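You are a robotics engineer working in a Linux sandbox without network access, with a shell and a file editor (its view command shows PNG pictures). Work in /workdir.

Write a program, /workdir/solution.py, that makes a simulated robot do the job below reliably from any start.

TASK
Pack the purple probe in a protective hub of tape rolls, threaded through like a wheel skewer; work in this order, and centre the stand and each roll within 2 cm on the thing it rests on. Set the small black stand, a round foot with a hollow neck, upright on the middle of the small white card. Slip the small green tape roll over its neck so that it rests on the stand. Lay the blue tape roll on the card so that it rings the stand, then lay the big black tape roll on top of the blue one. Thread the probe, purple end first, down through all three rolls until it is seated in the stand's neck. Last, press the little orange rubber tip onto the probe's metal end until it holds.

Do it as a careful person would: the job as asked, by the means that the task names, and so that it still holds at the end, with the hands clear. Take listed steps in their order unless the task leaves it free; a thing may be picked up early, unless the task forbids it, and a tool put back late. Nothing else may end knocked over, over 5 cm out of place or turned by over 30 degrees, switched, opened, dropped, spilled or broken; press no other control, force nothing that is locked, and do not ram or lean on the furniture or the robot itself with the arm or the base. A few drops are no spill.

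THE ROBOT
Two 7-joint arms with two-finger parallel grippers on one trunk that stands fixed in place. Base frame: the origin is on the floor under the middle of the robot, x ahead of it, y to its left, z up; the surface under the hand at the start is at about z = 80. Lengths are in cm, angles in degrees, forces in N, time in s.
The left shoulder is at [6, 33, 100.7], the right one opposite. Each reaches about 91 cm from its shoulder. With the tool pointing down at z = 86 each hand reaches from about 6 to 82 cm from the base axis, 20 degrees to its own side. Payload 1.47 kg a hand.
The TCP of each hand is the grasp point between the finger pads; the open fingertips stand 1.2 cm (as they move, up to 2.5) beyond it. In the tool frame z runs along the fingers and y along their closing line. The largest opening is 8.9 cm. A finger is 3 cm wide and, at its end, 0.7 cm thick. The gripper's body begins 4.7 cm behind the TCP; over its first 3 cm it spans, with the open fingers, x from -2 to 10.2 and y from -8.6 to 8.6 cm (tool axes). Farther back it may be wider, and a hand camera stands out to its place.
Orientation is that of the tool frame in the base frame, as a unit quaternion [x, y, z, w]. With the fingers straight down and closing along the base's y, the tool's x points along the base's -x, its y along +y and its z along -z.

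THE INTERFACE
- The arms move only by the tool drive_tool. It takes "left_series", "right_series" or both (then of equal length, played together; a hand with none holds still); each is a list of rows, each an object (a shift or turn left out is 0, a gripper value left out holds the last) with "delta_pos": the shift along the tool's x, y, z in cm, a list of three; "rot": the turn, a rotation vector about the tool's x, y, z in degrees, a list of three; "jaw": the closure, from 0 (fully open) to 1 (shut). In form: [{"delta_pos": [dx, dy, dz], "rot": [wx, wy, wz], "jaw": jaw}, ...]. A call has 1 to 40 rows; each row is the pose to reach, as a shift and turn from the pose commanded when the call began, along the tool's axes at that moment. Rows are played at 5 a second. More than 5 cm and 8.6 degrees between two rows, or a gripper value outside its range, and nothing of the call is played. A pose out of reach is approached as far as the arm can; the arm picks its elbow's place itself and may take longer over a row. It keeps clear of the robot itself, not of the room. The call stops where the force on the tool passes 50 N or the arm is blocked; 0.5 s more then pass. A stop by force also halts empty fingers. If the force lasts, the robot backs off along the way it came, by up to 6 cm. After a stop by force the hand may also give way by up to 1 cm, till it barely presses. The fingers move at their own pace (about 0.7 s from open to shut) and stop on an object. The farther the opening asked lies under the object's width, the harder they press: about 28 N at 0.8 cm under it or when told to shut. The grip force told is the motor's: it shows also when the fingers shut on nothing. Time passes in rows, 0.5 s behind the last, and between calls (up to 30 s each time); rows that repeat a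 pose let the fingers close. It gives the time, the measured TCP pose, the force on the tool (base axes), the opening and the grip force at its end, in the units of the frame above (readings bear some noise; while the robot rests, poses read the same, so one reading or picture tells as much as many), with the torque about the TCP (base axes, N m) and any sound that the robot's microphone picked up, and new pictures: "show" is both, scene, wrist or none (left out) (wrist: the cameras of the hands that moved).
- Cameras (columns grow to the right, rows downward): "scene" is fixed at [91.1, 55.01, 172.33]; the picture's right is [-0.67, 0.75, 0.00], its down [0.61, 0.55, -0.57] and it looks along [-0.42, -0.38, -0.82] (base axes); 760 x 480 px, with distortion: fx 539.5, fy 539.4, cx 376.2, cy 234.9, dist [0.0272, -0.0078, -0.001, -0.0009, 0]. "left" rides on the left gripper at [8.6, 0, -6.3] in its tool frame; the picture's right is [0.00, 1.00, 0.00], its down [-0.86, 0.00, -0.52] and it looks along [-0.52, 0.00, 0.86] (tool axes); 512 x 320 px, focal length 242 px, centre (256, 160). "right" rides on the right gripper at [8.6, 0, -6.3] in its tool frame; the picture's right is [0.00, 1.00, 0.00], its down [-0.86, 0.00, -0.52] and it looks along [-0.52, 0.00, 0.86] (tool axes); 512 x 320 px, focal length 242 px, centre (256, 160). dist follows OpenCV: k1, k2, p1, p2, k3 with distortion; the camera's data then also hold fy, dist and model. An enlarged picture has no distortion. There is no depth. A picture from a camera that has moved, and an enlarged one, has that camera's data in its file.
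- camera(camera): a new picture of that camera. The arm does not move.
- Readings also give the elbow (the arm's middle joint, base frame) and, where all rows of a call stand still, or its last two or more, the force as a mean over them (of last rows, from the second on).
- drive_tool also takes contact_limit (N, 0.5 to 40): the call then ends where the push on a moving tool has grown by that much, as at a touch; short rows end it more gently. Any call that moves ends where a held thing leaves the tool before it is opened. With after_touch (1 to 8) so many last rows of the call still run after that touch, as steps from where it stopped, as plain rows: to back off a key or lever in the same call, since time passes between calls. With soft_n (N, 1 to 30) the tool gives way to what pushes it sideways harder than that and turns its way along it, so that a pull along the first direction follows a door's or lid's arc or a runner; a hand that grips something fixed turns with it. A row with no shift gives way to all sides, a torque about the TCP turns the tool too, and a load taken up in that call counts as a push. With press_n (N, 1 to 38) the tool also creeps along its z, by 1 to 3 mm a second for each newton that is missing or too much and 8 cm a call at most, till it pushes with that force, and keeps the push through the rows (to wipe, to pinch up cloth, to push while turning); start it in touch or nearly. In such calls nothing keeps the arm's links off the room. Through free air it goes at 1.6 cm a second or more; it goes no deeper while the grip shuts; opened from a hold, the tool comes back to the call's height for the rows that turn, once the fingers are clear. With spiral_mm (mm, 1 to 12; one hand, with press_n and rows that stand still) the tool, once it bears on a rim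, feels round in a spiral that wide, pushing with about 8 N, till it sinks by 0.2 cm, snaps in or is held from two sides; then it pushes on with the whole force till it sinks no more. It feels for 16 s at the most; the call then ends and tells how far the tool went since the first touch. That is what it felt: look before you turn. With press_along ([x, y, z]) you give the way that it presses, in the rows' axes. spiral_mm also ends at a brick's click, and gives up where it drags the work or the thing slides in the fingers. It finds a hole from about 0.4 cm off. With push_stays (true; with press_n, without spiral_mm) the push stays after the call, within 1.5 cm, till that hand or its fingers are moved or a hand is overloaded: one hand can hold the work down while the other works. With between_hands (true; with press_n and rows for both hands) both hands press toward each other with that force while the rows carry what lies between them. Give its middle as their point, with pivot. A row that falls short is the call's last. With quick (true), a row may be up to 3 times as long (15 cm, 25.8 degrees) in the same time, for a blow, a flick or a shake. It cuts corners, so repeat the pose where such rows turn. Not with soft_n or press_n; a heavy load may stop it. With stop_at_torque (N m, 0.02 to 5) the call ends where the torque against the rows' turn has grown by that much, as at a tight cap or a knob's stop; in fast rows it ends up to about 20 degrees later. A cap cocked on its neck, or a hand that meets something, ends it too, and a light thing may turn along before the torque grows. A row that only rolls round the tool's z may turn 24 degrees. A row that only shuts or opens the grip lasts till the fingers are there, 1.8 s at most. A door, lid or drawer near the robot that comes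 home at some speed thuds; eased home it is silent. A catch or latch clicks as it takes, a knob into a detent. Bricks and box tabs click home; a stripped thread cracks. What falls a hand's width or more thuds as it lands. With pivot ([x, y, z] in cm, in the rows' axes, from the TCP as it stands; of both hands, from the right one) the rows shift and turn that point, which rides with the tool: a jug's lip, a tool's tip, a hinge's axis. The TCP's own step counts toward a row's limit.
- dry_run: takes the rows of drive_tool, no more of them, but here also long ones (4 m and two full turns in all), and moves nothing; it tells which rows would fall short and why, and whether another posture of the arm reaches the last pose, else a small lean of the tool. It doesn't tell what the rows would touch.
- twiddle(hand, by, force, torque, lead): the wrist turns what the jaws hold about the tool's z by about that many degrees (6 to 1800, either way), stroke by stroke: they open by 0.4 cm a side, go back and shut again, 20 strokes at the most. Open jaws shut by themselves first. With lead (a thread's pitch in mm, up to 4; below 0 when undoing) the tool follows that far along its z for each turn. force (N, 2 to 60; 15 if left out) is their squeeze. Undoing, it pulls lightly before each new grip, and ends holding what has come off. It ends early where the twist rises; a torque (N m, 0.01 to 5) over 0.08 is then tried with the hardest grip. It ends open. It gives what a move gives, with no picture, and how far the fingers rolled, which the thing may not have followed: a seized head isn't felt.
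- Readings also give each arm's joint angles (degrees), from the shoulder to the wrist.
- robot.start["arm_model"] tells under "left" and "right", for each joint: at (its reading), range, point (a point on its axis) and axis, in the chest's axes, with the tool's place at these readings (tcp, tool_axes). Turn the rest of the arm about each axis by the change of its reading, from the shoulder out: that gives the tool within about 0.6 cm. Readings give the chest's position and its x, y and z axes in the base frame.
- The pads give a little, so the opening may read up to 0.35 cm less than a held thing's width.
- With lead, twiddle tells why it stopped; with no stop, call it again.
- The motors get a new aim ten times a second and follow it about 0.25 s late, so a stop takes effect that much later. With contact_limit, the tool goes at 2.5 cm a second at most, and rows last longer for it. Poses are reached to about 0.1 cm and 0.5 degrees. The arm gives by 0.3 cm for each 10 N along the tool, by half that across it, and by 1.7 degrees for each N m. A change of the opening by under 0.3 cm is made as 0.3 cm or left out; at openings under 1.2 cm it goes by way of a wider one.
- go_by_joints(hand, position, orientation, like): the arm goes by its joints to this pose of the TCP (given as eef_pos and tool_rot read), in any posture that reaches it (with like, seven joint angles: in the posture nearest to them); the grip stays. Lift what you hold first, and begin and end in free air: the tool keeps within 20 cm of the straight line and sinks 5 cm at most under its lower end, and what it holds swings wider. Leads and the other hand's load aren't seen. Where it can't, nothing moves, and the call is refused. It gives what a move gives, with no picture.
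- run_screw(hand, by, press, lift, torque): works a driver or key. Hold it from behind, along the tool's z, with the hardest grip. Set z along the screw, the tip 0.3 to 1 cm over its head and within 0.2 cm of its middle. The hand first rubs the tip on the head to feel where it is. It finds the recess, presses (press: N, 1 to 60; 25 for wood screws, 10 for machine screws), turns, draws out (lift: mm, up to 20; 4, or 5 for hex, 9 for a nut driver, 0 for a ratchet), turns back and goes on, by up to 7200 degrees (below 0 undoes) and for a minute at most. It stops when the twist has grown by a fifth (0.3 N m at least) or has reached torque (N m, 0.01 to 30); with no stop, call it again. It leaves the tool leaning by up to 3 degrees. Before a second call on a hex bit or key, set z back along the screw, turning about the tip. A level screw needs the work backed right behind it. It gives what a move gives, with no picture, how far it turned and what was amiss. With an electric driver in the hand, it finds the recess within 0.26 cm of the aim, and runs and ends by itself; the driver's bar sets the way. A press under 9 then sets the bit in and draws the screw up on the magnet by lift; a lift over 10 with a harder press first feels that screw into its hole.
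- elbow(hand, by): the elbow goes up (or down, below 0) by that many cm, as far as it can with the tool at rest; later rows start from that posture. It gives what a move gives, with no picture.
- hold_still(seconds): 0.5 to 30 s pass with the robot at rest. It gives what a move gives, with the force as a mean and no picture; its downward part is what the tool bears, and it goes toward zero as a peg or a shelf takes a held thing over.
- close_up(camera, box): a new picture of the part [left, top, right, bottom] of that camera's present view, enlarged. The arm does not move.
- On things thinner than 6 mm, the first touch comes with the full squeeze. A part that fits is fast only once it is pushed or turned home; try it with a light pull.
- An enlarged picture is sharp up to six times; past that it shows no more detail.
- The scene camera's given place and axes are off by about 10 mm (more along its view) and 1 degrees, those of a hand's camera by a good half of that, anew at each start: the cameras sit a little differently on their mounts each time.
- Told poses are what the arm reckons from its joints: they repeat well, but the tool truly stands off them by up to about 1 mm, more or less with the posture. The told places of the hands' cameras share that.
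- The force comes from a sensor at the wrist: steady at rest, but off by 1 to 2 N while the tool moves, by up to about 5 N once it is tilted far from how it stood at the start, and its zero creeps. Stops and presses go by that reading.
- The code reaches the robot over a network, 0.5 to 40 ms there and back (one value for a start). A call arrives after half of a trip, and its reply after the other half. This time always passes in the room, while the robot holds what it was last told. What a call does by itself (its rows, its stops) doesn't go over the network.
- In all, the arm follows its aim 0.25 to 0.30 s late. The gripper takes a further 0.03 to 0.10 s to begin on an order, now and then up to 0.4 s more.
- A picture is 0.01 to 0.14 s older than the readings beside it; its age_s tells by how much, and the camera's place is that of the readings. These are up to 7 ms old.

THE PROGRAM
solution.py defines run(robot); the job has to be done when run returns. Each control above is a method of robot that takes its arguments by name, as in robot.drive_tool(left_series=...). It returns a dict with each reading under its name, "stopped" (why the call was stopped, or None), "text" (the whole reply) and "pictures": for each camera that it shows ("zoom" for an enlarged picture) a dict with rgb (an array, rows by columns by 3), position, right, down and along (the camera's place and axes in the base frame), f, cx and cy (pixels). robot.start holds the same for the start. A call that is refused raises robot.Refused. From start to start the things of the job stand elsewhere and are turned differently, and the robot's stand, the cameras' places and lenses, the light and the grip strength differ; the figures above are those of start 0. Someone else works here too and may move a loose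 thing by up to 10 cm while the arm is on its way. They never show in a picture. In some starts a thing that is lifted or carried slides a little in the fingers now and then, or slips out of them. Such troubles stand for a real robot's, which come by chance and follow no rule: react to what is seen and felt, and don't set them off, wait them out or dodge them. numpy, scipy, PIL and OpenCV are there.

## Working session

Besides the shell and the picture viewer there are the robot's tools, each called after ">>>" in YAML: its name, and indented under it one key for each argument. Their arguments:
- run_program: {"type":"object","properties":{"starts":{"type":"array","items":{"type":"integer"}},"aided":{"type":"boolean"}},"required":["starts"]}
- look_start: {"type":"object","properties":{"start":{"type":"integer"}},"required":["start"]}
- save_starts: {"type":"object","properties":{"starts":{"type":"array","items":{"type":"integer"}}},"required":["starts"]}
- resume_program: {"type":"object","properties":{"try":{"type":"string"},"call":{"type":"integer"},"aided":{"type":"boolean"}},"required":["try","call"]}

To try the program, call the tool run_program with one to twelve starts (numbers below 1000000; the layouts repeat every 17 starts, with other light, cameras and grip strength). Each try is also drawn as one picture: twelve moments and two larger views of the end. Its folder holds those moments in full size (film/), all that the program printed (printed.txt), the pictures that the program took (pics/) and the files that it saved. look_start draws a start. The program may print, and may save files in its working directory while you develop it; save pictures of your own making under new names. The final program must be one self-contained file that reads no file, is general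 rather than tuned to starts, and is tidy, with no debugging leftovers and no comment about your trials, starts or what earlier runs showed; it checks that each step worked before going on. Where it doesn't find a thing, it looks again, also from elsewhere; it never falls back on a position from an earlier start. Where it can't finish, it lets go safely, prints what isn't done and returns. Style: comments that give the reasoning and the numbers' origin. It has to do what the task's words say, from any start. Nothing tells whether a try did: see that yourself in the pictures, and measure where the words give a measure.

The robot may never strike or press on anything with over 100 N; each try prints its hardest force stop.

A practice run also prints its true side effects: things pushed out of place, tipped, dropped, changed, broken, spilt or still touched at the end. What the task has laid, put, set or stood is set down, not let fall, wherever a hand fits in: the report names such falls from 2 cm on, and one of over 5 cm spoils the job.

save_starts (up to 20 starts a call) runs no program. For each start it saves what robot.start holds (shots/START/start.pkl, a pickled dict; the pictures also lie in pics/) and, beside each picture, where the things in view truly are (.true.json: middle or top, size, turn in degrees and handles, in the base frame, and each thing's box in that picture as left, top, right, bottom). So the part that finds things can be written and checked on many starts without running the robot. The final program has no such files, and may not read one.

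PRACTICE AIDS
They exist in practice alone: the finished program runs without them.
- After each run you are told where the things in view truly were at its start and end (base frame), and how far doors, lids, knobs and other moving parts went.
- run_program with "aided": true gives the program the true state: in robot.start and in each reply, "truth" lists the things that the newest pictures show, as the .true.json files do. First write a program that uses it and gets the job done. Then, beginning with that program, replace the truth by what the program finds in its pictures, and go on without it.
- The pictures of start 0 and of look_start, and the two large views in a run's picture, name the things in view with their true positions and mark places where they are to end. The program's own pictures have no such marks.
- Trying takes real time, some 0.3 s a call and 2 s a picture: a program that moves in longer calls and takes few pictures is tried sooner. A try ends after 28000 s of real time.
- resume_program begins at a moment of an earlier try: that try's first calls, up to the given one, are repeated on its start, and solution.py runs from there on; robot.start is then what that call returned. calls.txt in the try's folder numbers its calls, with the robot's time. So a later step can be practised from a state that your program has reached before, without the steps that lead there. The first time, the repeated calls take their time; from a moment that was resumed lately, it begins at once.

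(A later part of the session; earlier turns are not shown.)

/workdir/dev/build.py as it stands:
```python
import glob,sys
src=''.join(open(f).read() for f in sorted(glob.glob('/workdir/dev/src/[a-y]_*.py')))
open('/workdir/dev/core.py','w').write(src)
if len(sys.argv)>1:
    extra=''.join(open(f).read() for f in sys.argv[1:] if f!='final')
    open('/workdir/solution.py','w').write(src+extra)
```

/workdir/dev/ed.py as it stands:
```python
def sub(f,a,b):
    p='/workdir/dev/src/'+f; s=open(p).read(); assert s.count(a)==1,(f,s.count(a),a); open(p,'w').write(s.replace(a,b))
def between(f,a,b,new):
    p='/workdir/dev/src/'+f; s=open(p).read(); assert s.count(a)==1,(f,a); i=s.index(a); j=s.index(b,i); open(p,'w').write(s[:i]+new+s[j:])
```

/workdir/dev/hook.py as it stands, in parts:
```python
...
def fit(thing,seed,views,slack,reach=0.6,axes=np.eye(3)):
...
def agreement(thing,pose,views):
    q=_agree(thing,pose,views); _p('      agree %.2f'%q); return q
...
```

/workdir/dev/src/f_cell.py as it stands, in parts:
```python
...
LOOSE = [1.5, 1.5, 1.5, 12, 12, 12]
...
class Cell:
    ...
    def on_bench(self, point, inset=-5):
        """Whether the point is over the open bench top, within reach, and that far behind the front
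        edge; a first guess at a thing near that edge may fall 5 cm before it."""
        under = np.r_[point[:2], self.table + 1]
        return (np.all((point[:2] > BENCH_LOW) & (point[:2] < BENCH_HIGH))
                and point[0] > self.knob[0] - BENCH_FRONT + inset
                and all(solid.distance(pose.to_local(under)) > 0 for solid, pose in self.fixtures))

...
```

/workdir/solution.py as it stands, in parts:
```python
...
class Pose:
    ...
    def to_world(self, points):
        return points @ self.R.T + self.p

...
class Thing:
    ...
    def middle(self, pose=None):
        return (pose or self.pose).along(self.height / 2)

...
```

```bash
cd /workdir; cat dev/src/f_cell.py
```

```text
# ---------------------------------------------------------------------------- the work cell

# How far a first guess may be off (three shifts, three turns) for a thing that rests flat on a
# known level, and for one that may lie anyhow.
RESTING = [1.5, 1.5, 0.02, 0.05, 0.05, 6]
LOOSE = [1.5, 1.5, 1.5, 12, 12, 12]
SEEN, CLEAR = 0.6, 0.75  # shares of an outline that must lie on edges; chance gives about a third
BENCH_LOW, BENCH_HIGH = np.array([28.0, -70.0]), np.array([84.0, 70.0])  # what the hands can reach
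MARGIN = 1.5  # room kept to everything on the way


class Stuck(Exception):
    """The job can't go on."""


class Cell:
    """What is known of the bench, and the looking and moving that rest on it."""

    def __init__(self, robot):
        self.robot, self.reply = robot, robot.start
        self.things = make_things()
        self.card, self.stand, self.green, self.blue, self.black, self.probe, self.tip = self.things
        self.arms = self.left, self.right = Arm(self, "left"), Arm(self, "right")
        self.table = 80.0  # as told; the first camera calibration measures it
        self.knob, self.fixtures = None, []

    # -- room

    def solids(self, skip=()):
        held = [arm.load for arm in self.arms]
        return self.fixtures + [(thing.solid, thing.pose) for thing in self.things
                                if thing.pose and thing not in held and thing not in skip]

    def room(self, points, skip=()):
        """The least distance of these points from the fixtures and the things; the card lies flat."""
        points = points[points[:, 2] < max(self.table + 20, points[:, 2].min() + 3)]
        return min([solid.distance(pose.to_local(points)).min()
                    for solid, pose in self.solids((self.card, *skip))], default=np.inf)

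    def skin(self, arm):
        skin = hand_skin(arm.width)
        return np.vstack([skin, arm.in_hand.to_world(arm.load.skin)]) if arm.load else skin

    def route(self, arm, goal):
        """Rows that go up, across and down, no higher than needed; None if the arm has no such way.

        Going across, an empty hand stays over anything that may be loose on the bench, and a load
        over the flat things. Near its ends the way may be as tight as the ends are; but it goes
        across with less than the full margin only for a short hop, or from under an overhang.
        """
        start, skin = arm.pose, self.skin(arm)
        floor = self.table + (3.0 if arm.load else 7.0)
        margin = MARGIN + (2.5 if arm.load and arm.grip.makeshift else 0)
        ends = [(end.p, self.room(end.to_world(skin))) for end in (start, goal)]

        def roomy(poses, least):
            for pose in poses:
                needed = min([margin] + [room - 0.1 + 0.1 * norm(pose.p - p) for p, room in ends])
                if self.room(pose.to_world(skin)) < max(needed, least):
                    return False
            return True

        short = norm(goal.p - start.p) < 6 and norm(rotvec(start.R.T @ goal.R)) < 20
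        heights = min(start.p[2], goal.p[2]) + np.array([0, 1, 2, 3, 4.5, 6, 8, 10, 13, 16, 20])
        for least, height, long_way in product([0.1] if short else [margin, 0.1], heights, (False, True)):
            over_start, over_goal = (end + max(height - end.p[2], 0) * UP for end in (start, goal))
            up = between(start, over_start, 2) if height > start.p[2] else []
            across = between(over_start, over_goal, 2.5, long_way)
            down = between(over_goal, goal, 2) if height > goal.p[2] else []
            high = short or all(pose.to_world(skin)[:, 2].min() >= floor for pose in across[:-1])
            if (high and roomy([over_start, *across], least) and roomy(up + down, -np.inf)
                    and arm.follow(up + across + down) is not None):
                return up + across + down
        return None

    def park(self, arm):
        """Take the hand out to its own side, beside the bench's front edge."""
        rest = Pose([30, 48 * arm.side, 108], attitude(110 * arm.side))
        if norm(arm.pose.p - rest.p) > 2:
            self.rise(arm)
            arm.swing_to(rest)

    def rise(self, arm):
        """Up to where a move by the joints, which may sag 5 cm, stays clear of everything."""
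        here = arm.pose
        if here.p[2] < self.table + 24:
            clear = Pose([min(here.p[0], 55), here.p[1], self.table + 26], here.R)
            arm.drive(self.route(arm, clear) or between(here, clear, 2))

    def travel(self, arm, goal):
        """Bring the hand to a pose in free air."""
        other = self.arms[arm is self.left]
        if other.side * (other.pose.p[1] - goal.p[1]) < 60:
            self.park(other)
        path = self.route(arm, goal)
        # On long ways the elbow drifts round; an empty hand doesn't let it go past 70 degrees.
        if path is None or (not arm.load and abs(arm.follow(path)[2]) > 70):
            self.rise(arm)
            height = max(goal.p[2], self.table + 26)
            arm.swing_to(Pose([min(goal.p[0], 58), goal.p[1], height], goal.R))
            path = self.route(arm, goal)
        if path is None or not arm.drive(path) or norm(arm.pose.p - goal.p) > 1:
            raise Setback(f"the {arm.name} hand did not get where it should")

    def visit(self, arm, goal):
        """Travel with an empty hand, and tell whether it got there: the arm shuns its own trunk."""
        with suppress(Setback):
            self.travel(arm, goal)
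            return True
        return False

    # -- finding things

    def confirm(self, arm, thing, seed, needed=SEEN):
        """Measure the thing in a close picture if it is about where the seed says."""
        views = [arm.snap(seed.to_world(thing.points))]
        pose, share = fit(thing, seed, views, RESTING)
        # Rims that lie 0.35 cm apart may be taken for each other, so a poor fit is begun anew nearby.
        for shift in fan((90, 6)) if share < 0.85 else []:
            found = fit(thing, seed + 0.4 * shift, views, RESTING)
            pose, share = found if found[1] > share + 0.03 else (pose, share)
        found = fit(thing, seed, views, LOOSE)
        pose, share = found if found[1] > share + 0.12 else (pose, share)
        if share > SEEN:
            thing.last_place = thing.middle(pose)  # worth a look from all sides, if this one won't do
        if share > needed:
            thing.pose = pose
        return share > needed

    def guesses(self, thing, view):
        """Poses in which a wide picture may show the thing resting on the bench."""
        if thing is self.card:
            seeds = card_seeds(view, BENCH_LOW, BENCH_HIGH, self.table)
        elif thing is self.probe:
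            seeds = probe_seeds(thing, view, self.table)
        elif thing is self.tip:
            seeds = [laid_flat(Pose(points.mean(0)), self.table) for points in coloured(thing, view, self.table)]
        else:
            seeds = ring_seeds(thing, view, BENCH_LOW, BENCH_HIGH, self.table)
        return [seed for seed in seeds if self.on_bench(thing.middle(seed))][:8]

    def on_bench(self, point, inset=-5):
        """Whether the point is over the open bench top, within reach, and that far behind the front
        edge; a first guess at a thing near that edge may fall 5 cm before it."""
        under = np.r_[point[:2], self.table + 1]
        return (np.all((point[:2] > BENCH_LOW) & (point[:2] < BENCH_HIGH))
                and point[0] > self.knob[0] - BENCH_FRONT + inset
                and all(solid.distance(pose.to_local(under)) > 0 for solid, pose in self.fixtures))

    def spot(self, arm, thing, view):
        """Pick the thing out of a wide picture, and confirm it; one picture has to be a clear one."""
        found = sorted((fit(thing, seed, [view], RESTING) for seed in self.guesses(thing, view)), key=lambda f: -f[1])
        return any(self.confirm(arm, thing, pose, CLEAR) for pose, share in found[:3] if share > 0.3)

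    def look(self, arm, thing):
        """Measure the thing from where the hand is: where it was, or else anywhere in view."""
        return bool(thing.pose and self.confirm(arm, thing, thing.pose)) or self.spot(arm, thing, arm.snap())

    def lookouts(self, near=None):
        """Move a hand from one high view of the bench to the next, and yield it at each."""
        places = [(62, 22), (62, -22), (46, 0), (48, 42), (48, -42)]
        if near is not None:
            places = [np.clip(near[:2], (42, -50), (64, 50))] + sorted(places, key=lambda p: norm(p - near[:2]))
        for yaw, tilt, distance in ((180, 31, 38), (90, 15, 34), (270, 15, 34)):
            for x, y in places:
                arm = self.left if y >= 0 else self.right
                pose = arm.aimed_at(np.array([x, y, self.table]), attitude(yaw, tilt), distance, off_axis=31)
                if arm.strain(arm.posture(pose)) < 4 and self.visit(arm, pose):
                    yield arm

    def views_around(self, place):
        """Look at a place from above and from the sides that the arm gets to, yielding it each time."""
        arm = self.left if place[1] >= 0 else self.right
        facing, skin = rot([0, 0, heading(arm.model_points[0] - place)]), hand_skin(arm.width)
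        for side in fan((0, 1), (30, 4)):
            poses = [arm.aimed_at(place, swing(UP, facing @ side) @ attitude(yaw, 31), 34, off_axis=31)
                     for yaw in range(0, 360, 30)]
            cost, pose = min(((arm.strain(arm.posture(pose)) + norm(rotvec(arm.pose.R.T @ pose.R)) / 200, pose)
                              for pose in poses if self.room(pose.to_world(skin)) > 3),
                             key=lambda option: option[0], default=(np.inf, None))
            if cost < 6 and self.visit(arm, pose):
                yield arm

    def examine(self, thing, place):
        """Find how the thing lies near that place, be it tilted or on top of others."""
        views, bundles, seeds = [], [], []
        for arm in self.views_around(place):
            view = arm.snap()
            if thing.rings:
                views.append(view)
                seeds += outline_seeds(thing, view, place)[:4]
                continue
            patch = min(coloured(thing, view, place[2]), key=lambda p: norm(p.mean(0) - place), default=None)
            if patch is not None and norm(patch.mean(0) - place) < 10:
                views.append(arm.snap(patch.mean(0) + 0.7 * thing.height * np.array(fan((90, 4)))))
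                bundles.append(unit(patch - view.pose.p))
        if bundles and thing is self.probe:
            middle, line = meeting_point(views, bundles, place), common_line(bundles)
            seeds = [thing.about(middle + shift * axis, axis) for axis in (line, -line) for shift in (-1, 0.5, 2)]
            seeds += probe_seeds(thing, views[0], self.table)
        elif bundles:
            middle = meeting_point(views, bundles, place)
            seeds = [thing.about(middle, axis) for axis in fan((0, 1), (45, 6), (90, 10), (135, 6))]
        found = sorted((fit(thing, seed, views, LOOSE, reach=1.2) for seed in seeds), key=lambda f: -f[1])
        poses = [fit(thing, pose, views, LOOSE)[0] for pose, _ in found[:4] if self.on_bench(thing.middle(pose))]
        share, pose = max(((agreement(thing, pose, views), pose) for pose in poses),
                          key=lambda f: f[0], default=(0, None))
        if share > SEEN:
            thing.pose = self.settled(thing, pose)
        return share > SEEN

    def settled(self, thing, pose):
        """A pose that is nearly flat on the bench, standing or lying, made exactly so. A roll has
        two like faces; its top is the one that looks up, or else toward the robot."""
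        middle, axis = thing.middle(pose), pose.axis
        if thing in (self.green, self.blue, self.black) and axis @ (UP - 0.1 * X) < 0:
            axis = -axis
        flat, level = (UP, thing.height / 2) if axis[2] > 0.7 else (unit(axis * [1, 1, 0]), thing.radius)
        if angle(axis, flat) < 4 and abs(middle[2] - self.table - level) < 0.5:
            middle, axis = np.r_[middle[:2], self.table + level], flat
        return thing.about(middle, axis)

    def search(self, thing):
        """Look all over the bench for a thing whose place isn't known, first where it was lost."""
        tried = []
        for arm in self.lookouts(thing.last_place):
            view = arm.snap()
            # One picture doesn't tell how the tip lies, nor whether the probe is propped up.
            if thing not in (self.probe, self.tip) and self.spot(arm, thing, view):
                return
            places = [patch.mean(0) for patch in coloured(thing, view, self.table)] if thing.hue else []
            if thing.last_place is not None and thing is not self.card:
                places = sorted(places, key=lambda place: norm(place - thing.last_place)) + [thing.last_place]
            for place in (np.r_[place[:2], self.table + 2] for place in places):
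                if self.on_bench(place) and all(norm(place - other) > 4 for other in tried):
                    tried.append(place)
                    if self.examine(thing, place):
                        return
        raise Stuck(f"the {thing.name} is nowhere to be seen")

    def find_fixtures(self, arm):
        """Place the bench's fixtures by the stop knob, the only red disc 3 cm across, if it is in view."""
        for points in patches(arm.snap(), "red", self.table + KNOB_HEIGHT, 6, 14):
            middle = points.mean(0)
            if norm(points - middle).max() < 2.4 and np.all(middle[:2] < BENCH_HIGH + 5):
                self.knob = middle - KNOB_HEIGHT * UP
                self.fixtures = [(solid, pose + self.knob) for solid, pose in FIXTURES]
                return True
        return False

    def survey(self):
        """Calibrate both cameras, and find the fixtures and every thing.

        The fixtures come first, roughly, since the plates of the sample bars are as big as the card.
        """
        if not any(map(self.find_fixtures, chain(self.arms, self.lookouts()))):
            raise Stuck("the bench's fixtures could not be placed")
        if not any(self.look(arm, self.card) for arm in self.arms):
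            self.search(self.card)
        # An arm's own errors grow as it stretches, so the nearer one measures the bench's level.
        near, far = self.arms if self.card.pose.p[1] > 0 else self.arms[::-1]
        self.calibrate(near, table_slack=0.05)
        self.calibrate(far, table_slack=0.005)
        placed = False
        for arm in self.lookouts():
            placed = placed or self.find_fixtures(arm)
            view = arm.snap()
            missing = [thing for thing in self.things if not (thing.pose or self.spot(arm, thing, view))]
            if placed and not missing:
                return

    # -- calibrating

    def card_edges(self, arm):
        """The card's edges in a picture, whatever the error of the camera's told pose."""
        view, slack = arm.snap(), [1, 1, 1, 2, 2, 2]
        for seed in [self.card.pose] + card_seeds(view, BENCH_LOW, BENCH_HIGH, self.table):
            pose, share = fit(self.card, fit(self.card, seed, [view], slack, reach=1.5)[0], [view], slack)
            if share > SEEN and self.on_bench(pose.p):
                if norm(pose.p - self.card.pose.p) > 3:
                    self.card.pose = laid_flat(pose, self.table)
                places, planes, _, clear, _ = find_edges(self.card, pose, view, 0.15)
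                true = (np.abs(np.sum(planes * (places - view.pose.p), axis=1)) < 0.06) & (clear > 0.9)
                return view.told, pose.to_local(places[true]), planes[true] @ view.pose.R
        return None

    def calibrate(self, arm, table_slack):
        """Find how the camera truly sits on the hand: so that it sees one card from every side.

        Turns about the upright give its place across the tool, tilts its place along the tool,
        and two heights part its direction from its place. The fingertips stay 9 cm up.
        """
        for tolerance in (0.06, 0.1, 0.15):
            self.card.pose = laid_flat(self.card.pose, self.table)
            middle, sightings = self.card.pose.p, []
            away = middle - arm.model_points[0]
            # Beyond 58 cm from the shoulder the hand leans in, which gains 0.6 cm a degree.
            lean = rot(unit(np.cross(away, UP)) * np.clip((norm(away[:2]) - 58) / 0.6, 0, 28))
            for turn, tilt, height in ((-100, 0, 24), (-100, 25, 14), (-100, 0, 10), (0, 0, 10), (100, 0, 10),
                                       (100, 25, 14), (100, 0, 24)):
                R = lean @ attitude(heading(away) + 180 + arm.side * turn, tilt)
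                pose = Pose(middle - R[:, 2] * height / lean[2, 2], R)
                if arm.strain(arm.posture(pose)) < 4 and self.visit(arm, pose):
                    sightings.append(self.card_edges(arm))
            sightings = [sighting for sighting in sightings if sighting]

            def unpack(x):
                return Pose(x[:3], rot(x[3:6])), Pose(self.card.pose.p + x[6:9], rot([0, 0, x[9]]) @ self.card.pose.R)

            def misses(x):
                mount, card = unpack(x)
                return np.concatenate([np.sum(planes * (told @ mount).to_local(card.to_world(places)), axis=1)
                                       for told, places, planes in sightings])

            # The mount is off by some 0.6 cm and 0.6 degrees. A picture's 70 places share the arm's
            # error of 0.05 cm, so each weighs a quarter. Larger misses mean that the card was moved.
            if len(sightings) >= 4:
                x = least_squares(lambda x: np.r_[misses(x) / 0.2, x[:6] / 0.6, x[8] / table_slack], np.zeros(10)).x
                if misses(x).std() < tolerance:
                    arm.mount, self.card.pose = unpack(x)
                    self.table = self.card.pose.p[2]
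                    return
            self.card.lose()
            self.search(self.card)
        raise Stuck(f"the {arm.name} camera could not be calibrated")
```

```bash
cd /workdir; cat dev/src/g_job.py
```

```text
# ---------------------------------------------------------------------------- handling

TOUCH = 3.0  # a push that is felt for sure: the reading is off by 1 to 2 N while the tool moves


def holding(in_hand, base, yaw):
    """The tool pose that stands a thing, which sits so in the hand, upright on that point."""
    R = attitude(yaw) @ swing(in_hand.axis, -UP)
    return Pose(base - R @ in_hand.p, R)


class Handler(Cell):
    """Taking things, watching them in the fingers, and letting them go."""

    def __init__(self, robot):
        super().__init__(robot)
        self.bad_grasps = []  # the arm and the tool pose of each grasp that has failed

    def grasps(self, thing, grip, opening):
        """Tool poses in which the thing can be held, with what each costs beyond reach and room.

        It is held in the middle of the pads, or as far toward their lowest corner as it takes to
        keep the fingers 0.15 cm over the bench, or over whatever else the thing lies on.
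        """
        pose, reach = thing.pose, finger_reach(grip.width)
        spot, lowest = pose.along(grip.height), pose.to_world(thing.points)[:, 2].min()
        floor = 0.15 + (lowest if lowest > self.table + 0.5 else self.table)
        for yaw, tilt, side in product(np.arange(0, 360, 7.5), grip.tilts, {grip.offset, -grip.offset}):
            R = swing(UP, pose.axis) @ attitude(heading(pose.axis) + yaw, tilt)
            if angle(R[:, 2], -UP) < 70:
                corner = np.array([np.clip(-15 * R[2, 0], -1.5, 1.5), 0, 1.15])
                headroom = spot[2] - R[2, 1] * side - abs(R[2, 1]) * (opening / 2 + 0.7) - floor
                inset = max(1 + headroom / (R @ corner)[2], 0)
                if inset < 0.82:
                    tool = Pose(spot - R @ ([0, side, reach - 1.15] + inset * corner), R)
                    yield tool, abs(tilt - grip.tilts[0]) / 60 + 4 * inset ** 2

    def failures(self, arm, tool):
        """How often this arm has failed with a grasp like this one."""
        return sum(other is arm and norm(tool.p - bad.p) < 1.5 and norm(rotvec(tool.R.T @ bad.R)) < 25
                   for other, bad in self.bad_grasps)

    def cheapest(self, options, skip=()):
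        """The best of (arm, tool poses, skin, cost, result) by reach, room and turn of the hand."""
        rated = []
        for arm, poses, skin, cost, result in options:
            cost += norm(rotvec(arm.pose.R.T @ poses[0].R)) / 400
            room = min(self.room(pose.to_world(skin), skip) for pose in poses)
            if room > 0.15 and cost < np.inf and poses[0].to_world(skin)[:, 2].min() > self.table - 0.05:
                rated.append((cost + 3 * max(1 - room / 2.5, 0) ** 2, arm, poses, result))
        best = np.inf, None
        for cost, arm, poses, result in sorted(rated, key=lambda option: option[0]):
            if cost < best[0]:
                cost += max(arm.strain(arm.posture(pose)) for pose in poses)
                best = min(best, (cost, result), key=lambda option: option[0])
        if best[1] is None:
            raise NoRoom("there is no room for the hand")
        return best[1]

    def plan_grasp(self, thing, goal):
        """Choose the arm and the grasp; given a goal, the arm has to stand the thing there too."""
        options, at_goal = [], {}
        for rank, grip in enumerate(grip for grip in thing.grips if goal is None or not grip.makeshift):
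            for opening, penalty in ((grip.opening, 0), (grip.width + 1.0, 1)):
                skin = hand_skin(opening)
                for arm, (tool, cost) in product(self.arms, self.grasps(thing, grip, opening)):
                    in_hand = tool.inverse @ thing.pose
                    kind = arm, grip, round(in_hand.axis[0], 2), round(in_hand.p[1], 1)
                    if kind not in at_goal:
                        at_goal[kind] = 0 if goal is None else min(
                            arm.strain(arm.posture(holding(in_hand, goal, yaw))) for yaw in range(0, 360, 45))
                    cost += 2.5 * rank + penalty + at_goal[kind] + norm(tool.p - arm.model_points[0]) / 40
                    cost += (0, 1, 3, np.inf)[min(self.failures(arm, tool), 3)]
                    poses = [tool, tool + -3 * tool.axis, tool + -9 * tool.axis]
                    options.append((arm, poses, skin, cost, (arm, tool, grip, opening)))
        return self.cheapest(options, skip=[thing])

    def pick(self, thing, goal=None):
        """Take the thing and lift it off; gives the arm that holds it."""
        for _ in range(4):
            if not thing.pose:
                self.search(thing)
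            arm, tool, grip, opening = self.plan_grasp(thing, goal)
            tool = self.close_in(arm, thing, tool, opening)
            if tool and self.grab(arm, thing, grip, tool):
                return arm
            self.back_off(arm)
        thing.lose()
        raise Setback(f"the {thing.name} could not be taken")

    def close_in(self, arm, thing, tool, opening):
        """Measure the thing from afar and again with the fingers just over it, since someone may
        move it meanwhile. Gives the grasp, mended by what was seen, or None if it no longer suits."""
        planned = thing.pose
        clearance = (planned.to_world(thing.points) @ -tool.axis).max() + tool.along(2.5) @ tool.axis
        if not self.visit(arm, tool + -(8 + thing.radius / 2) * tool.axis):
            self.bad_grasps.append((arm, tool))
            return None
        arm.jaw(opening)
        for back in (min(clearance + 0.8, 5), None):
            if not self.look(arm, thing):
                thing.lose()
                return None
            if norm(thing.middle() - thing.middle(planned)) > 1.5 or angle(thing.pose.axis, planned.axis) > 12:
                return None
            mended = Pose(thing.pose.p, swing(planned.axis, thing.pose.axis) @ planned.R) @ planned.inverse @ tool
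            if back:
                arm.line(mended + -back * tool.axis, contact_limit=5)
        return mended

    def grab(self, arm, thing, grip, tool):
        """The last of the way by feel, shut, and check by the opening that the thing is held."""
        opening = arm.width
        blocked = arm.feel(tool, 5) and norm(arm.pose.p - tool.p) > 0.4
        if not blocked:
            arm.jaw(0)
        if blocked or abs(arm.width - grip.width) > 0.4:
            arm.jaw(opening)
            self.bad_grasps.append((arm, tool))
            return False
        # Shutting has drawn the part between the pads to their middle, and square to them.
        seen = arm.pose.inverse @ thing.pose
        spot, axis = seen.along(grip.height), unit(seen.axis * [1, 0, 1])
        spot[1] = np.sign(spot[1]) * grip.offset
        arm.load, arm.grip = thing, grip
        arm.in_hand = Pose(spot - grip.height * axis, swing(seen.axis, axis) @ seen.R)
        arm.line(arm.pose + UP, step=0.5)
        return True

    def back_off(self, arm, distance=9.0):
        """Draw the empty fingers straight back till the camera overlooks what they left."""
        here = arm.pose
        arm.line(here + -min(distance, max(self.table + 24 - here.p[2], 0) / -here.axis[2]) * here.axis)

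    def look_in_hand(self, arm):
        """Measure how the load sits now, and tell whether it could be made out. It can only slide
        along the pads and turn between them; the 0.2 cm across them are the camera's own error."""
        thing, tool, expected = arm.load, arm.pose, arm.carried
        view = arm.snap(expected.to_world(thing.points))
        slack = [0.4, 0.2, 0.4, 1.5, 5, 1.5]
        pose, share = fit(thing, expected, [view], slack, axes=tool.R)
        if share < 0.7:
            pads = Pose(tool.along(1.5), tool.R)
            for drop, turn in product((0, 0.8, 1.6), (0, -10, 10, -22, 22)):
                slid = Pose(pads.p - drop * UP, pads.R @ rot([0, turn, 0])) @ pads.inverse @ expected
                found = fit(thing, slid, [view], slack, axes=tool.R)
                pose, share = found if found[1] > share + 0.1 else (pose, share)
        if share > 0.45:
            arm.in_hand = tool.inverse @ pose
        return share > 0.45

    def release(self, arm):
        """Open a little, so as to push nothing beside the fingers, and draw back."""
        thing, arm.load = arm.load, None
        thing.pose = arm.carried
        arm.jaw(arm.width + (0.7 if arm.grip.offset else 1.6))
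        self.back_off(arm)

    def put_down(self, arm):
        """Set the load on a free spot nearby that both arms reach. The probe is laid down, and so is
        the tip if the hand holds it crosswise."""
        thing, skin, here = arm.load, self.skin(arm), arm.load.middle(arm.carried)
        axis = arm.in_hand.axis
        rest = swing(axis, -UP if thing.rings or angle(axis, -UP) < 40 else axis * [1, 1, 0])
        size = max(thing.radius, thing.height / 2)
        spots = [spot for spot in self.knob + FREE_SPOTS
                 if self.room(spot[None] + UP) > size + 4 and norm(spot - self.card.pose.p) > size + 13]

        def cost(spot):
            stretch = max(norm((spot - each.model_points[0])[:2]) for each in self.arms)
            crowding = 14 - self.room(spot[None] + UP)  # a leaning hand takes up about 12 cm
            return norm(spot - here) / 20 + max(stretch - 60, 0) / 4 + max(crowding, 0) / 4

        options = []
        for spot, yaw in product(sorted(spots, key=cost)[:12], range(0, 360, 30)):
            R = attitude(yaw) @ rest
            tool = Pose(spot - R @ thing.middle(arm.in_hand), R)
            tool += (self.table - tool.to_world(skin)[:, 2].min()) * UP
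            options.append((arm, [tool, tool + 6 * UP], skin, cost(spot), tool))
        tool = self.cheapest(options)
        self.travel(arm, tool + 3.5 * UP)
        arm.feel(tool + -1.5 * UP, TOUCH)
        self.release(arm)
        thing.lose()

    def set_aside(self, thing, spare=()):
        """Move the thing to a free spot. If no hand gets at it, its tallest neighbour goes first."""
        try:
            arm = self.pick(thing)
        except NoRoom:
            neighbours = [other for other in (self.green, self.blue, self.black, self.probe)
                          if other.pose and other not in (thing, *spare)
                          and norm((other.middle() - thing.middle())[:2]) < 14]
            if not neighbours:
                raise Stuck(f"no hand gets at the {thing.name}") from None
            neighbour = max(neighbours, key=lambda other: other.top()[2])
            self.set_aside(neighbour, (thing, *spare))
            self.search(neighbour)
            thing.lose()
            return self.set_aside(thing, (neighbour, *spare))
        # The probe may droop when it is held by an end, so it first goes well over the hub.
        if thing is self.probe and arm.pose.p[2] > self.table + 6:
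            arm.line(arm.pose + 9 * UP)
        self.put_down(arm)


# ---------------------------------------------------------------------------- the job

WELL = 0.8  # height of the floor of the stand's neck
SPIGOT = 1.0  # how far the probe's end goes into the rubber tip
ROUNDS = 24  # six steps, and three more attempts for each


class Step:
    """A thing to be put on its support's axis, with its base `seat` over the support's base.

    It comes in `lift` higher, may be let go `gap` over its seat, and is in place within `off_centre`
    and `tilt`.
    """

    def __init__(self, words, thing, support, seat, lift, gap, off_centre, tilt):
        self.words, self.thing, self.support = words, thing, support
        self.seat, self.lift, self.gap, self.off_centre, self.tilt = seat, lift, gap, off_centre, tilt

    def base(self, lift=0.0):
        """The support's top is the part that is seen best, and the one that has to be met."""
        return np.r_[self.support.top()[:2], self.support.pose.p[2] + self.seat + lift]

    def done(self):
        if not (self.thing.pose and self.support.pose):
            return False
        miss = self.thing.pose.p - self.base()
        return norm(miss[:2]) < self.off_centre and abs(miss[2]) < 0.5 and angle(self.thing.pose.axis, UP) < self.tilt


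class Job(Handler):
    """The steps of the job, and the loop that takes up the first one that isn't done."""

    def __init__(self, robot):
        super().__init__(robot)
        card, stand, green, blue, black, probe, tip = self.things
        self.steps = [
            # The stand is black like the fingers, so a slide in them shows only as an early touch.
            Step("set the stand on the card", stand, card, 0.1, 3.0, 1.3, 1.2, 4),
            # Its core meets the foot's cone 1.3 cm up. It comes in 1 cm over the neck.
            Step("slip the green roll over its neck", green, stand, 1.3, 5.2, 0.6, 0.9, 8),
            # No finger fits between the two rolls: the inner one lands on the green roll while the
            # blue one still has 1.5 cm to go. Lying flat, it is at most 1.1 cm off centre.
            Step("lay the blue roll round the stand", blue, stand, 0.0, 6.5, 1.9, 1.4, 4),
            Step("lay the black roll on the blue one", black, blue, blue.height, 4.0, 0.4, 1.2, 4),
            # It comes in 1 cm over the black roll, and may lean 5 degrees in the neck.
            Step("seat the probe in the neck", probe, stand, WELL, 7.5, 0.7, 0.9, 8),
            Step("press the rubber tip onto the probe", tip, probe, probe.height - SPIGOT, 3.2, 0, 0.9, 15),
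        ]

    # -- placing

    def plan_yaw(self, arm, step):
        """The hand's yaw for the step. Its fingers may come as near to the hub as the step needs."""
        skin = hand_skin(arm.width + 1)
        options = [(arm, [holding(arm.in_hand, step.base(up), yaw) for up in (0, step.lift + 1)], skin, 0, [yaw])
                   for yaw in range(0, 360, 15)]
        return self.cheapest(options, skip=self.things[:self.things.index(step.thing)])[0]

    def inspect_support(self, arm, support, hover):
        """Stop near the hover pose, where the load is over the bench but doesn't hide the support, and
        measure that. Tells whether it was found, from there or from higher up."""
        skin = self.skin(arm)
        level = rot([0, 0, yaw_and_lean(hover.R)[0]])
        shifts = product((0, 3, 6, -3, -6), (0, 3, -3, 6, -6, 9, -9), (0, 3, 6))
        rated = []
        for pose in (hover + level @ shift for shift in sorted(shifts, key=norm)):
            camera = arm.camera(pose)
            places = trace(camera, support.pose.to_world(support.outlines[0].points), 24)[0]
            share = camera.shows(places, support, support.pose).mean()
            if (self.room(pose.to_world(skin)) > 0.7 and arm.strain(arm.posture(pose)) < np.inf
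                    and self.on_bench(arm.load.middle(pose @ arm.in_hand), inset=5)):
                rated.append((share, pose))
                if share > 0.9:
                    break
        self.travel(arm, max(rated, key=lambda option: option[0])[1] if rated else hover)
        if self.look(arm, support):
            return True
        self.travel(arm, hover + 10 * UP)
        return self.look(arm, support)

    def hover(self, arm, step, yaw):
        """Bring the load upright over its seat, however it sits in the fingers by now."""
        base = step.base(step.lift)
        for _ in range(4):
            self.travel(arm, holding(arm.in_hand, base, yaw))
            if arm.load is not self.stand and not self.look_in_hand(arm):
                raise Setback(f"the {arm.load.name} is not to be made out in the fingers")
            if norm(arm.carried.p - base) < 0.8 and angle(arm.carried.axis, UP) < 4:
                return
        raise Setback(f"the {arm.load.name} keeps shifting in the fingers")

    def set_down(self, arm, step):
        """Lower the load onto its seat by feel; let go only if it touches down where it should.

        The tightest fit leaves 0.2 cm. After two goes at the measured place, six more go round it.
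        """
        earlier = self.steps[:self.steps.index(step)]
        for shift in [0 * X] * 2 + fan((90, 6)):
            planned, yaw = step.support.pose, self.plan_yaw(arm, step)
            found = self.inspect_support(arm, step.support, holding(arm.in_hand, step.base(step.lift), yaw))
            if not (found and all(other.done() for other in earlier)):
                # The whole hub is in doubt then; a card that lies under it can't be looked for.
                self.put_down(arm)
                for thing in [other.thing for other in earlier] or [self.card]:
                    thing.lose()
                raise Setback(f"the {step.support.name} is not where it was")
            if norm(step.support.pose.p - planned.p) > 1.5:
                continue
            self.hover(arm, step, yaw)
            over = holding(arm.in_hand, step.base(step.lift) + 0.3 * shift, yaw)
            arm.line(over)
            if arm.feel(over + -(step.lift + 1.2) * UP, TOUCH) and arm.carried.p[2] < step.base(step.gap)[2]:
                self.release(arm)
                step.thing.pose = Pose([*step.thing.pose.p[:2], step.base()[2]])
                return
            arm.line(over)
        raise Setback(f"the {step.thing.name} does not go down onto the {step.support.name}")

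    def nudge(self, step):
        """Push a roll that has caught on the stand's foot to the middle, with the fingers' edge."""
        thing, skin = step.thing, hand_skin(0)
        miss = (thing.middle() - step.base()) * [1, 1, 0]
        fingertips = step.base(0.5 + finger_reach(0)) + (thing.radius + 1.5) * unit(miss)
        options = []
        for arm, turn in product(self.arms, (0, 180)):
            end = Pose(fingertips, attitude(heading(miss) + turn))
            start = end + miss + unit(miss)
            options.append((arm, [start, start + 8 * UP, end], skin, 0, (arm, start, end)))
        arm, start, end = self.cheapest(options, skip=[thing])
        self.travel(arm, start + 8 * UP)
        arm.jaw(0)
        if not arm.feel(start, TOUCH):
            arm.feel(end, 5)
        arm.line(start)
        self.back_off(arm)
        arm.jaw(OPEN)
        thing.lose()

    # -- pressing the tip on

    def sight_probe(self, arm, heights, slack):
        """Measure the seated probe, which stands upright on its flat foot, with its end at the one
        of these heights that suits the picture best. Tells whether it could be made out."""
        probe = self.probe
        view = arm.snap(probe.pose.to_world(probe.points[probe.points[:, 2] > BARREL - 2]))
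        seeds = [Pose([*probe.pose.p[:2], z - probe.height]) for z in heights]
        pose, share = max((fit(probe, seed, [view], [slack, slack, 0.02, 0.3, 0.3, 0.1], reach)
                           for seed, reach in product(seeds, (0.6, 1.2))), key=lambda found: found[1])
        if share > SEEN:
            probe.pose = pose
        return share > SEEN

    def start_tip(self, arm, step):
        """Line the held tip up over the probe's end, and push it on.

        Its mouth takes the end from 0.1 cm off, under 8 to 10 N. Both are measured from one place,
        so that the camera's errors cancel, but a picture is unsure of the tip's distance by as much.
        A landing on the rim settles that. After four goes at the measured place, six go round it.
        """
        probe, yaw = self.probe, self.plan_yaw(arm, step)
        end = self.table + self.card.height + WELL + probe.height
        self.hover(arm, step, yaw)
        for shift in [0 * X] * 4 + fan((90, 6)):
            if not self.sight_probe(arm, [end], 0.7):
                self.put_down(arm)
                probe.lose()
                raise Setback("the probe's end is not to be made out")
            arm.line_up(arm.pose + (probe.top() + 0.5 * UP + 0.12 * shift - arm.carried.p))
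            touched = not arm.line(arm.pose + -3.5 * UP, step=0.15, contact_limit=11)
            self.look_in_hand(arm)
            sunk, sight = end - arm.carried.p[2], arm.carried.p - arm.camera(arm.pose).pose.p
            if touched and sunk > SPIGOT / 2:
                return
            if touched:
                arm.in_hand = arm.pose.inverse @ (arm.carried + sight * sunk / sight[2])
            arm.line(arm.pose + (end + 0.5 - arm.carried.p[2]) * UP)
            # The stubby tip's tilt is seen only to some 3 degrees, so less is not acted on.
            if angle(arm.carried.axis, UP) > 5:
                self.hover(arm, step, yaw)
        raise Setback("the rubber tip does not go onto the probe")

    def tip_holds(self, arm):
        """Try the tip with a light pull: if it holds, the probe comes up with it."""
        pressed = arm.pose
        self.sight_probe(arm, [self.probe.top()[2]], 0.3)
        seated = self.probe.pose
        arm.line(pressed + 0.5 * UP, step=0.25)
        self.sight_probe(arm, self.probe.top()[2] + np.array([0, arm.pose.p[2] - pressed.p[2]]), 0.06)
        lifted, self.probe.pose = self.probe.pose, seated
        arm.feel(pressed + -0.3 * UP, TOUCH)
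        return lifted.p[2] > seated.p[2] + 0.2

    def press_on(self, arm, step):
        """Push the tip home, harder each time till it holds."""
        self.start_tip(arm, step)
        for force in (16, 20, 25):
            arm.line(arm.pose + -2.5 * UP, step=0.15, contact_limit=force)
            if self.tip_holds(arm):
                return self.release(arm)
        self.release(arm)
        self.tip.lose()
        raise Stuck("the rubber tip sits on the probe but was not seen to hold")

    # -- the whole

    def next_step(self):
        """The first step that isn't done. What was lost is looked for, from the outside of the hub
        inward, since the outer parts hide the inner ones."""
        for thing in self.things[::-1]:
            if not thing.pose:
                self.search(thing)
        return next((step for step in self.steps if not step.done()), None)

    def do(self, step):
        """Take the thing to its seat, and look at it there."""
        later = [other.thing for other in self.steps[self.steps.index(step) + 1:-1] if other.done()]
        if later:
            return self.set_aside(max(later, key=lambda thing: thing.top()[2]))
        try:
            arm = self.pick(step.thing, step.base(step.lift + 1))
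        except NoRoom:
            if step.thing is self.blue and norm((self.blue.middle() - step.base())[:2]) < 1.5:
                return self.nudge(step)
            return self.set_aside(step.thing)
        (self.press_on if step.thing is self.tip else self.set_down)(arm, step)
        if not self.confirm(arm, step.thing, step.thing.pose):
            step.thing.lose()

    def work(self):
        self.survey()
        for _ in range(ROUNDS):
            try:
                for arm in self.arms:
                    if arm.load:
                        self.put_down(arm)
                step = self.next_step()
                if step is None:
                    return
                self.do(step)
                print(f"{step.words}: {'done' if step.done() else 'not yet'}")
            except Setback as setback:
                print(f"{setback}; trying again")
        raise Stuck("too many attempts came to nothing")

    def let_go(self):
        """Set down whatever is still held, if need be straight under the hand, and take the hands away."""
        for arm in self.arms:
            with suppress(Setback, self.robot.Refused):
                if arm.load:
                    self.put_down(arm)
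            with suppress(Setback, self.robot.Refused):
                if arm.load:
                    arm.feel(arm.pose + (self.table - arm.pose.p[2]) * UP, TOUCH)
                    self.release(arm)
            with suppress(Setback, self.robot.Refused):
                self.park(arm)


def run(robot):
    job = Job(robot)
    try:
        job.work()
    except (Stuck, Setback, robot.Refused) as reason:
        print(f"Stopped: {reason}.")
    finally:
        job.let_go()
        undone = [step.words for step in job.steps if not step.done()]
        print(f"Not done: {'; '.join(undone)}." if undone else "All steps are done.")
```

```bash
cd /workdir/dev; python3 - <<'EOF'
from ed import *
sub('f_cell.py','''        found = sorted((fit(thing, seed, views, LOOSE, reach=1.2) for seed in seeds), key=lambda f: -f[1])
        poses = [fit(thing, pose, views, LOOSE)[0] for pose, _ in found[:4] if self.on_bench(thing.middle(pose))]
        share, pose = max(((agreement(thing, pose, views), pose) for pose in poses),
                          key=lambda f: f[0], default=(0, None))
''','''
        def rank(found):
            """From above, the tip looks the same upside down and sunk 0.5 cm into the bench."""
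            pose, share = found
            return max(self.table - 0.2 - pose.to_world(thing.points)[:, 2].min(), 0) - share

        rough = sorted((fit(thing, seed, views, LOOSE, reach=1.2) for seed in seeds), key=rank)
        poses = [fit(thing, pose, views, LOOSE)[0] for pose, _ in rough[:4] if self.on_bench(thing.middle(pose))]
        pose, share = min(((pose, agreement(thing, pose, views)) for pose in poses), key=rank, default=(None, 0))
''')
EOF
python3 build.py; python3 build.py hook.py; cat hook.py | head -80; wc -l ../solution.py
```

```text
# ======================= development hook (not part of the final program)
import pickle as _pickle, time as _time
_NAMES=dict(zip(['card','stand','green roll','blue roll','black roll','probe','rubber tip'],['test log card','probe stand','insulating tape','masking tape','duct tape','touch probe','rubber tip']))
_S=dict(T={},n=0,job=None,fits=[],calls=0)
_log=open('log.txt','w')
def _p(*a): print('%6.1f'%(_S['job'].reply['time_s'] if _S['job'] else 0),'c%d'%_S['calls'],*a,file=_log,flush=True)
np.set_printoptions(suppress=True,precision=2,linewidth=200)
class _Robot:
    def __init__(s,r): s.r=r; s.start=r.start; s.Refused=r.Refused
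    def __getattr__(s,k):
        f=getattr(s.r,k)
        def g(**kw):
            try: r=f(**kw)
            except s.Refused as e: _p('REFUSED',k,{a:np.round(b,2).tolist() if a!='hand' and 'series' not in a else '' for a,b in kw.items()},e); raise
            _S['calls']+=1
            for t in r.get('truth') or []: _S['T'][t['name']]=t
            if k in('drive_tool','go_by_joints','elbow'):
                h=kw.get('hand') or [x for x in kw if x.endswith('series')][0][:-7]; rows=kw.get(h+'_series',[])
                print('%6.1f'%r['time_s'],'c%d'%_S['calls'],'    mv',h[0],len(rows),' '.join('%s=%s'%(k[:7],v) for k,v in kw.items() if k in('contact_limit','press_n','spiral_mm')),np.array(r[h+'_eef_pos']),'w',r[h+'_width'],'F',np.array(r[h+'_force']).round(1),'J',np.array(r[h+'_joint angles']).round().astype(int),(r['stopped'] or '')[:100].replace('the force on the tool changed by as much as was asked','TOUCH'),file=_log,flush=True)
            return r
        return g
_snap=Arm.snap
def _snap2(s,points=None):
    v=_snap(s,points); _S['n']+=1; v.n=_S['n']; v.T=dict(_S['T']); v.tool=s.pose
    d=dict(rgb=np.clip(v.rgb/s.gains+.5,0,255).astype(np.uint8),gains=s.gains,pose=(v.pose.p,v.pose.R),f=v.focal,c=v.centre+.5,tool=(s.pose.p,s.pose.R),width=s.width,T=v.T,arm=s.name,
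           blockers=[(b.boxes,b.tubes,p.p,p.R) for b,p in v.blockers])
    _pickle.dump(d,open('v%03d.pkl'%v.n,'wb')); return v
Arm.snap=_snap2
_fit=fit
def fit(thing,seed,views,slack,reach=0.6,axes=np.eye(3)):
    import sys
    pose,q=_fit(thing,seed,views,slack,reach,axes); who=sys._getframe(1).f_code.co_name
    k=1
    while who in('<genexpr>','<listcomp>'): k+=1; who=sys._getframe(k).f_code.co_name
    v=views[-1]; t=v.T.get(_NAMES[thing.name]); m=thing.middle(pose)
    _S['fits'].append(dict(n=v.n,ns=[w.n for w in views],name=thing.name,who=who,seed=(seed.p,seed.R),pose=(pose.p,pose.R),q=q,slack=list(slack),axes=axes))
    if who not in('card_edges','spot','<lambda>','sorted','agreement') and not (who=='examine' and reach>1) and not (who in('look_in_hand','confirm') and q<0.6 and v.n==_S.get('lastn')):
        _S['lastn']=v.n
        _p('  fit v%d'%v.n,who,thing.name,'q %.2f'%q,m,'tilt %.1f'%angle(pose.axis,UP),'moved',m-thing.middle(seed),('ERR %s ttilt %s'%(m-t['centre'],t.get('tilt'))) if t else '')
    return pose,q
_agree=agreement
def agreement(thing,pose,views):
    q=_agree(thing,pose,views); _p('      agree %.2f'%q); return q
def _trace(cls,name):
    f=getattr(cls,name)
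    def g(s,*a,**k):
        _p('>',name,*[getattr(x,'name','') for x in a]); t=_time.process_time()
        try: r=f(s,*a,**k)
        except Exception as e: _p('<',name,'RAISED',repr(e)); raise
        if name in('calibrate',): _p('   mount',a[0].mount.p,rotvec(a[0].mount.R),'table %.2f'%s.table)
        if name=='plan_grasp': _p('   grasp',r[0].name,r[1].p,np.array(yaw_and_lean(r[1].R)[0]),yaw_and_lean(r[1].R)[1],r[2].height,r[3],'cpu %.1f'%(_time.process_time()-t))
        if name=='find_fixtures' and s.fixtures: _p('   knob',s.fixtures[0][1].p)
        if name in('examine','plan_yaw','grab','tip_holds'): _p('   ->',r)
        return r
    setattr(cls,name,g)
for _n in 'calibrate search examine find_fixtures plan_grasp pick grab plan_yaw inspect_support release set_down put_down set_aside press_on tip_holds'.split(): _trace(Job,_n)
def _P(p): return None if p is None else (p.p,p.R)
def _dump(s):
    d=dict(table=s.table,knob=s.fixtures[0][1].p if s.fixtures else None,things=[_P(t.pose) for t in s.things],
           arms=[(_P(a.mount),a.load.name if a.load else None,_P(a.in_hand),a.load.grips.index(a.grip) if a.load else 0) for a in s.arms],reply={k:v for k,v in s.reply.items() if k!='pictures'})
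    _pickle.dump(d,open('state_c%03d.pkl'%_S['calls'],'wb'))
def _dumping(name):
    f=getattr(Job,name)
    def g(s,*a,**k): _dump(s); return f(s,*a,**k)
    setattr(Job,name,g)
for _n in 'pick set_down press_on'.split(): _dumping(_n)
def resumed(robot,run,call):
    class R: pass
    r=_Robot(robot); r.start=_pickle.load(open('/workdir/runs/%s/start.pkl'%run,'rb')); _pickle.dump(r.start,open('start.pkl','wb'))
    job=Job(r); d=_pickle.load(open('/workdir/runs/%s/state_c%03d.pkl'%(run,call),'rb')); Q=lambda t: None if t is None else Pose(*t)
    job.reply=d['reply']; job.table=d['table']; job.knob=d['knob']; job.fixtures=[(so,po+d['knob']) for so,po in FIXTURES]; _S['calls']=call
    for t,p in zip(job.things,d['things']): t.pose=Q(p)
    for a,(m,l,g,k) in zip(job.arms,d['arms']): a.mount,a.in_hand,a.load=Q(m),Q(g),{t.name:t for t in job.things}.get(l); a.grip=a.load.grips[k] if a.load else None
    return job
_init=Job.__init__
def _init2(s,r): _init(s,r); _S['job']=s
Job.__init__=_init2
_run=run
1686 ../solution.py
```

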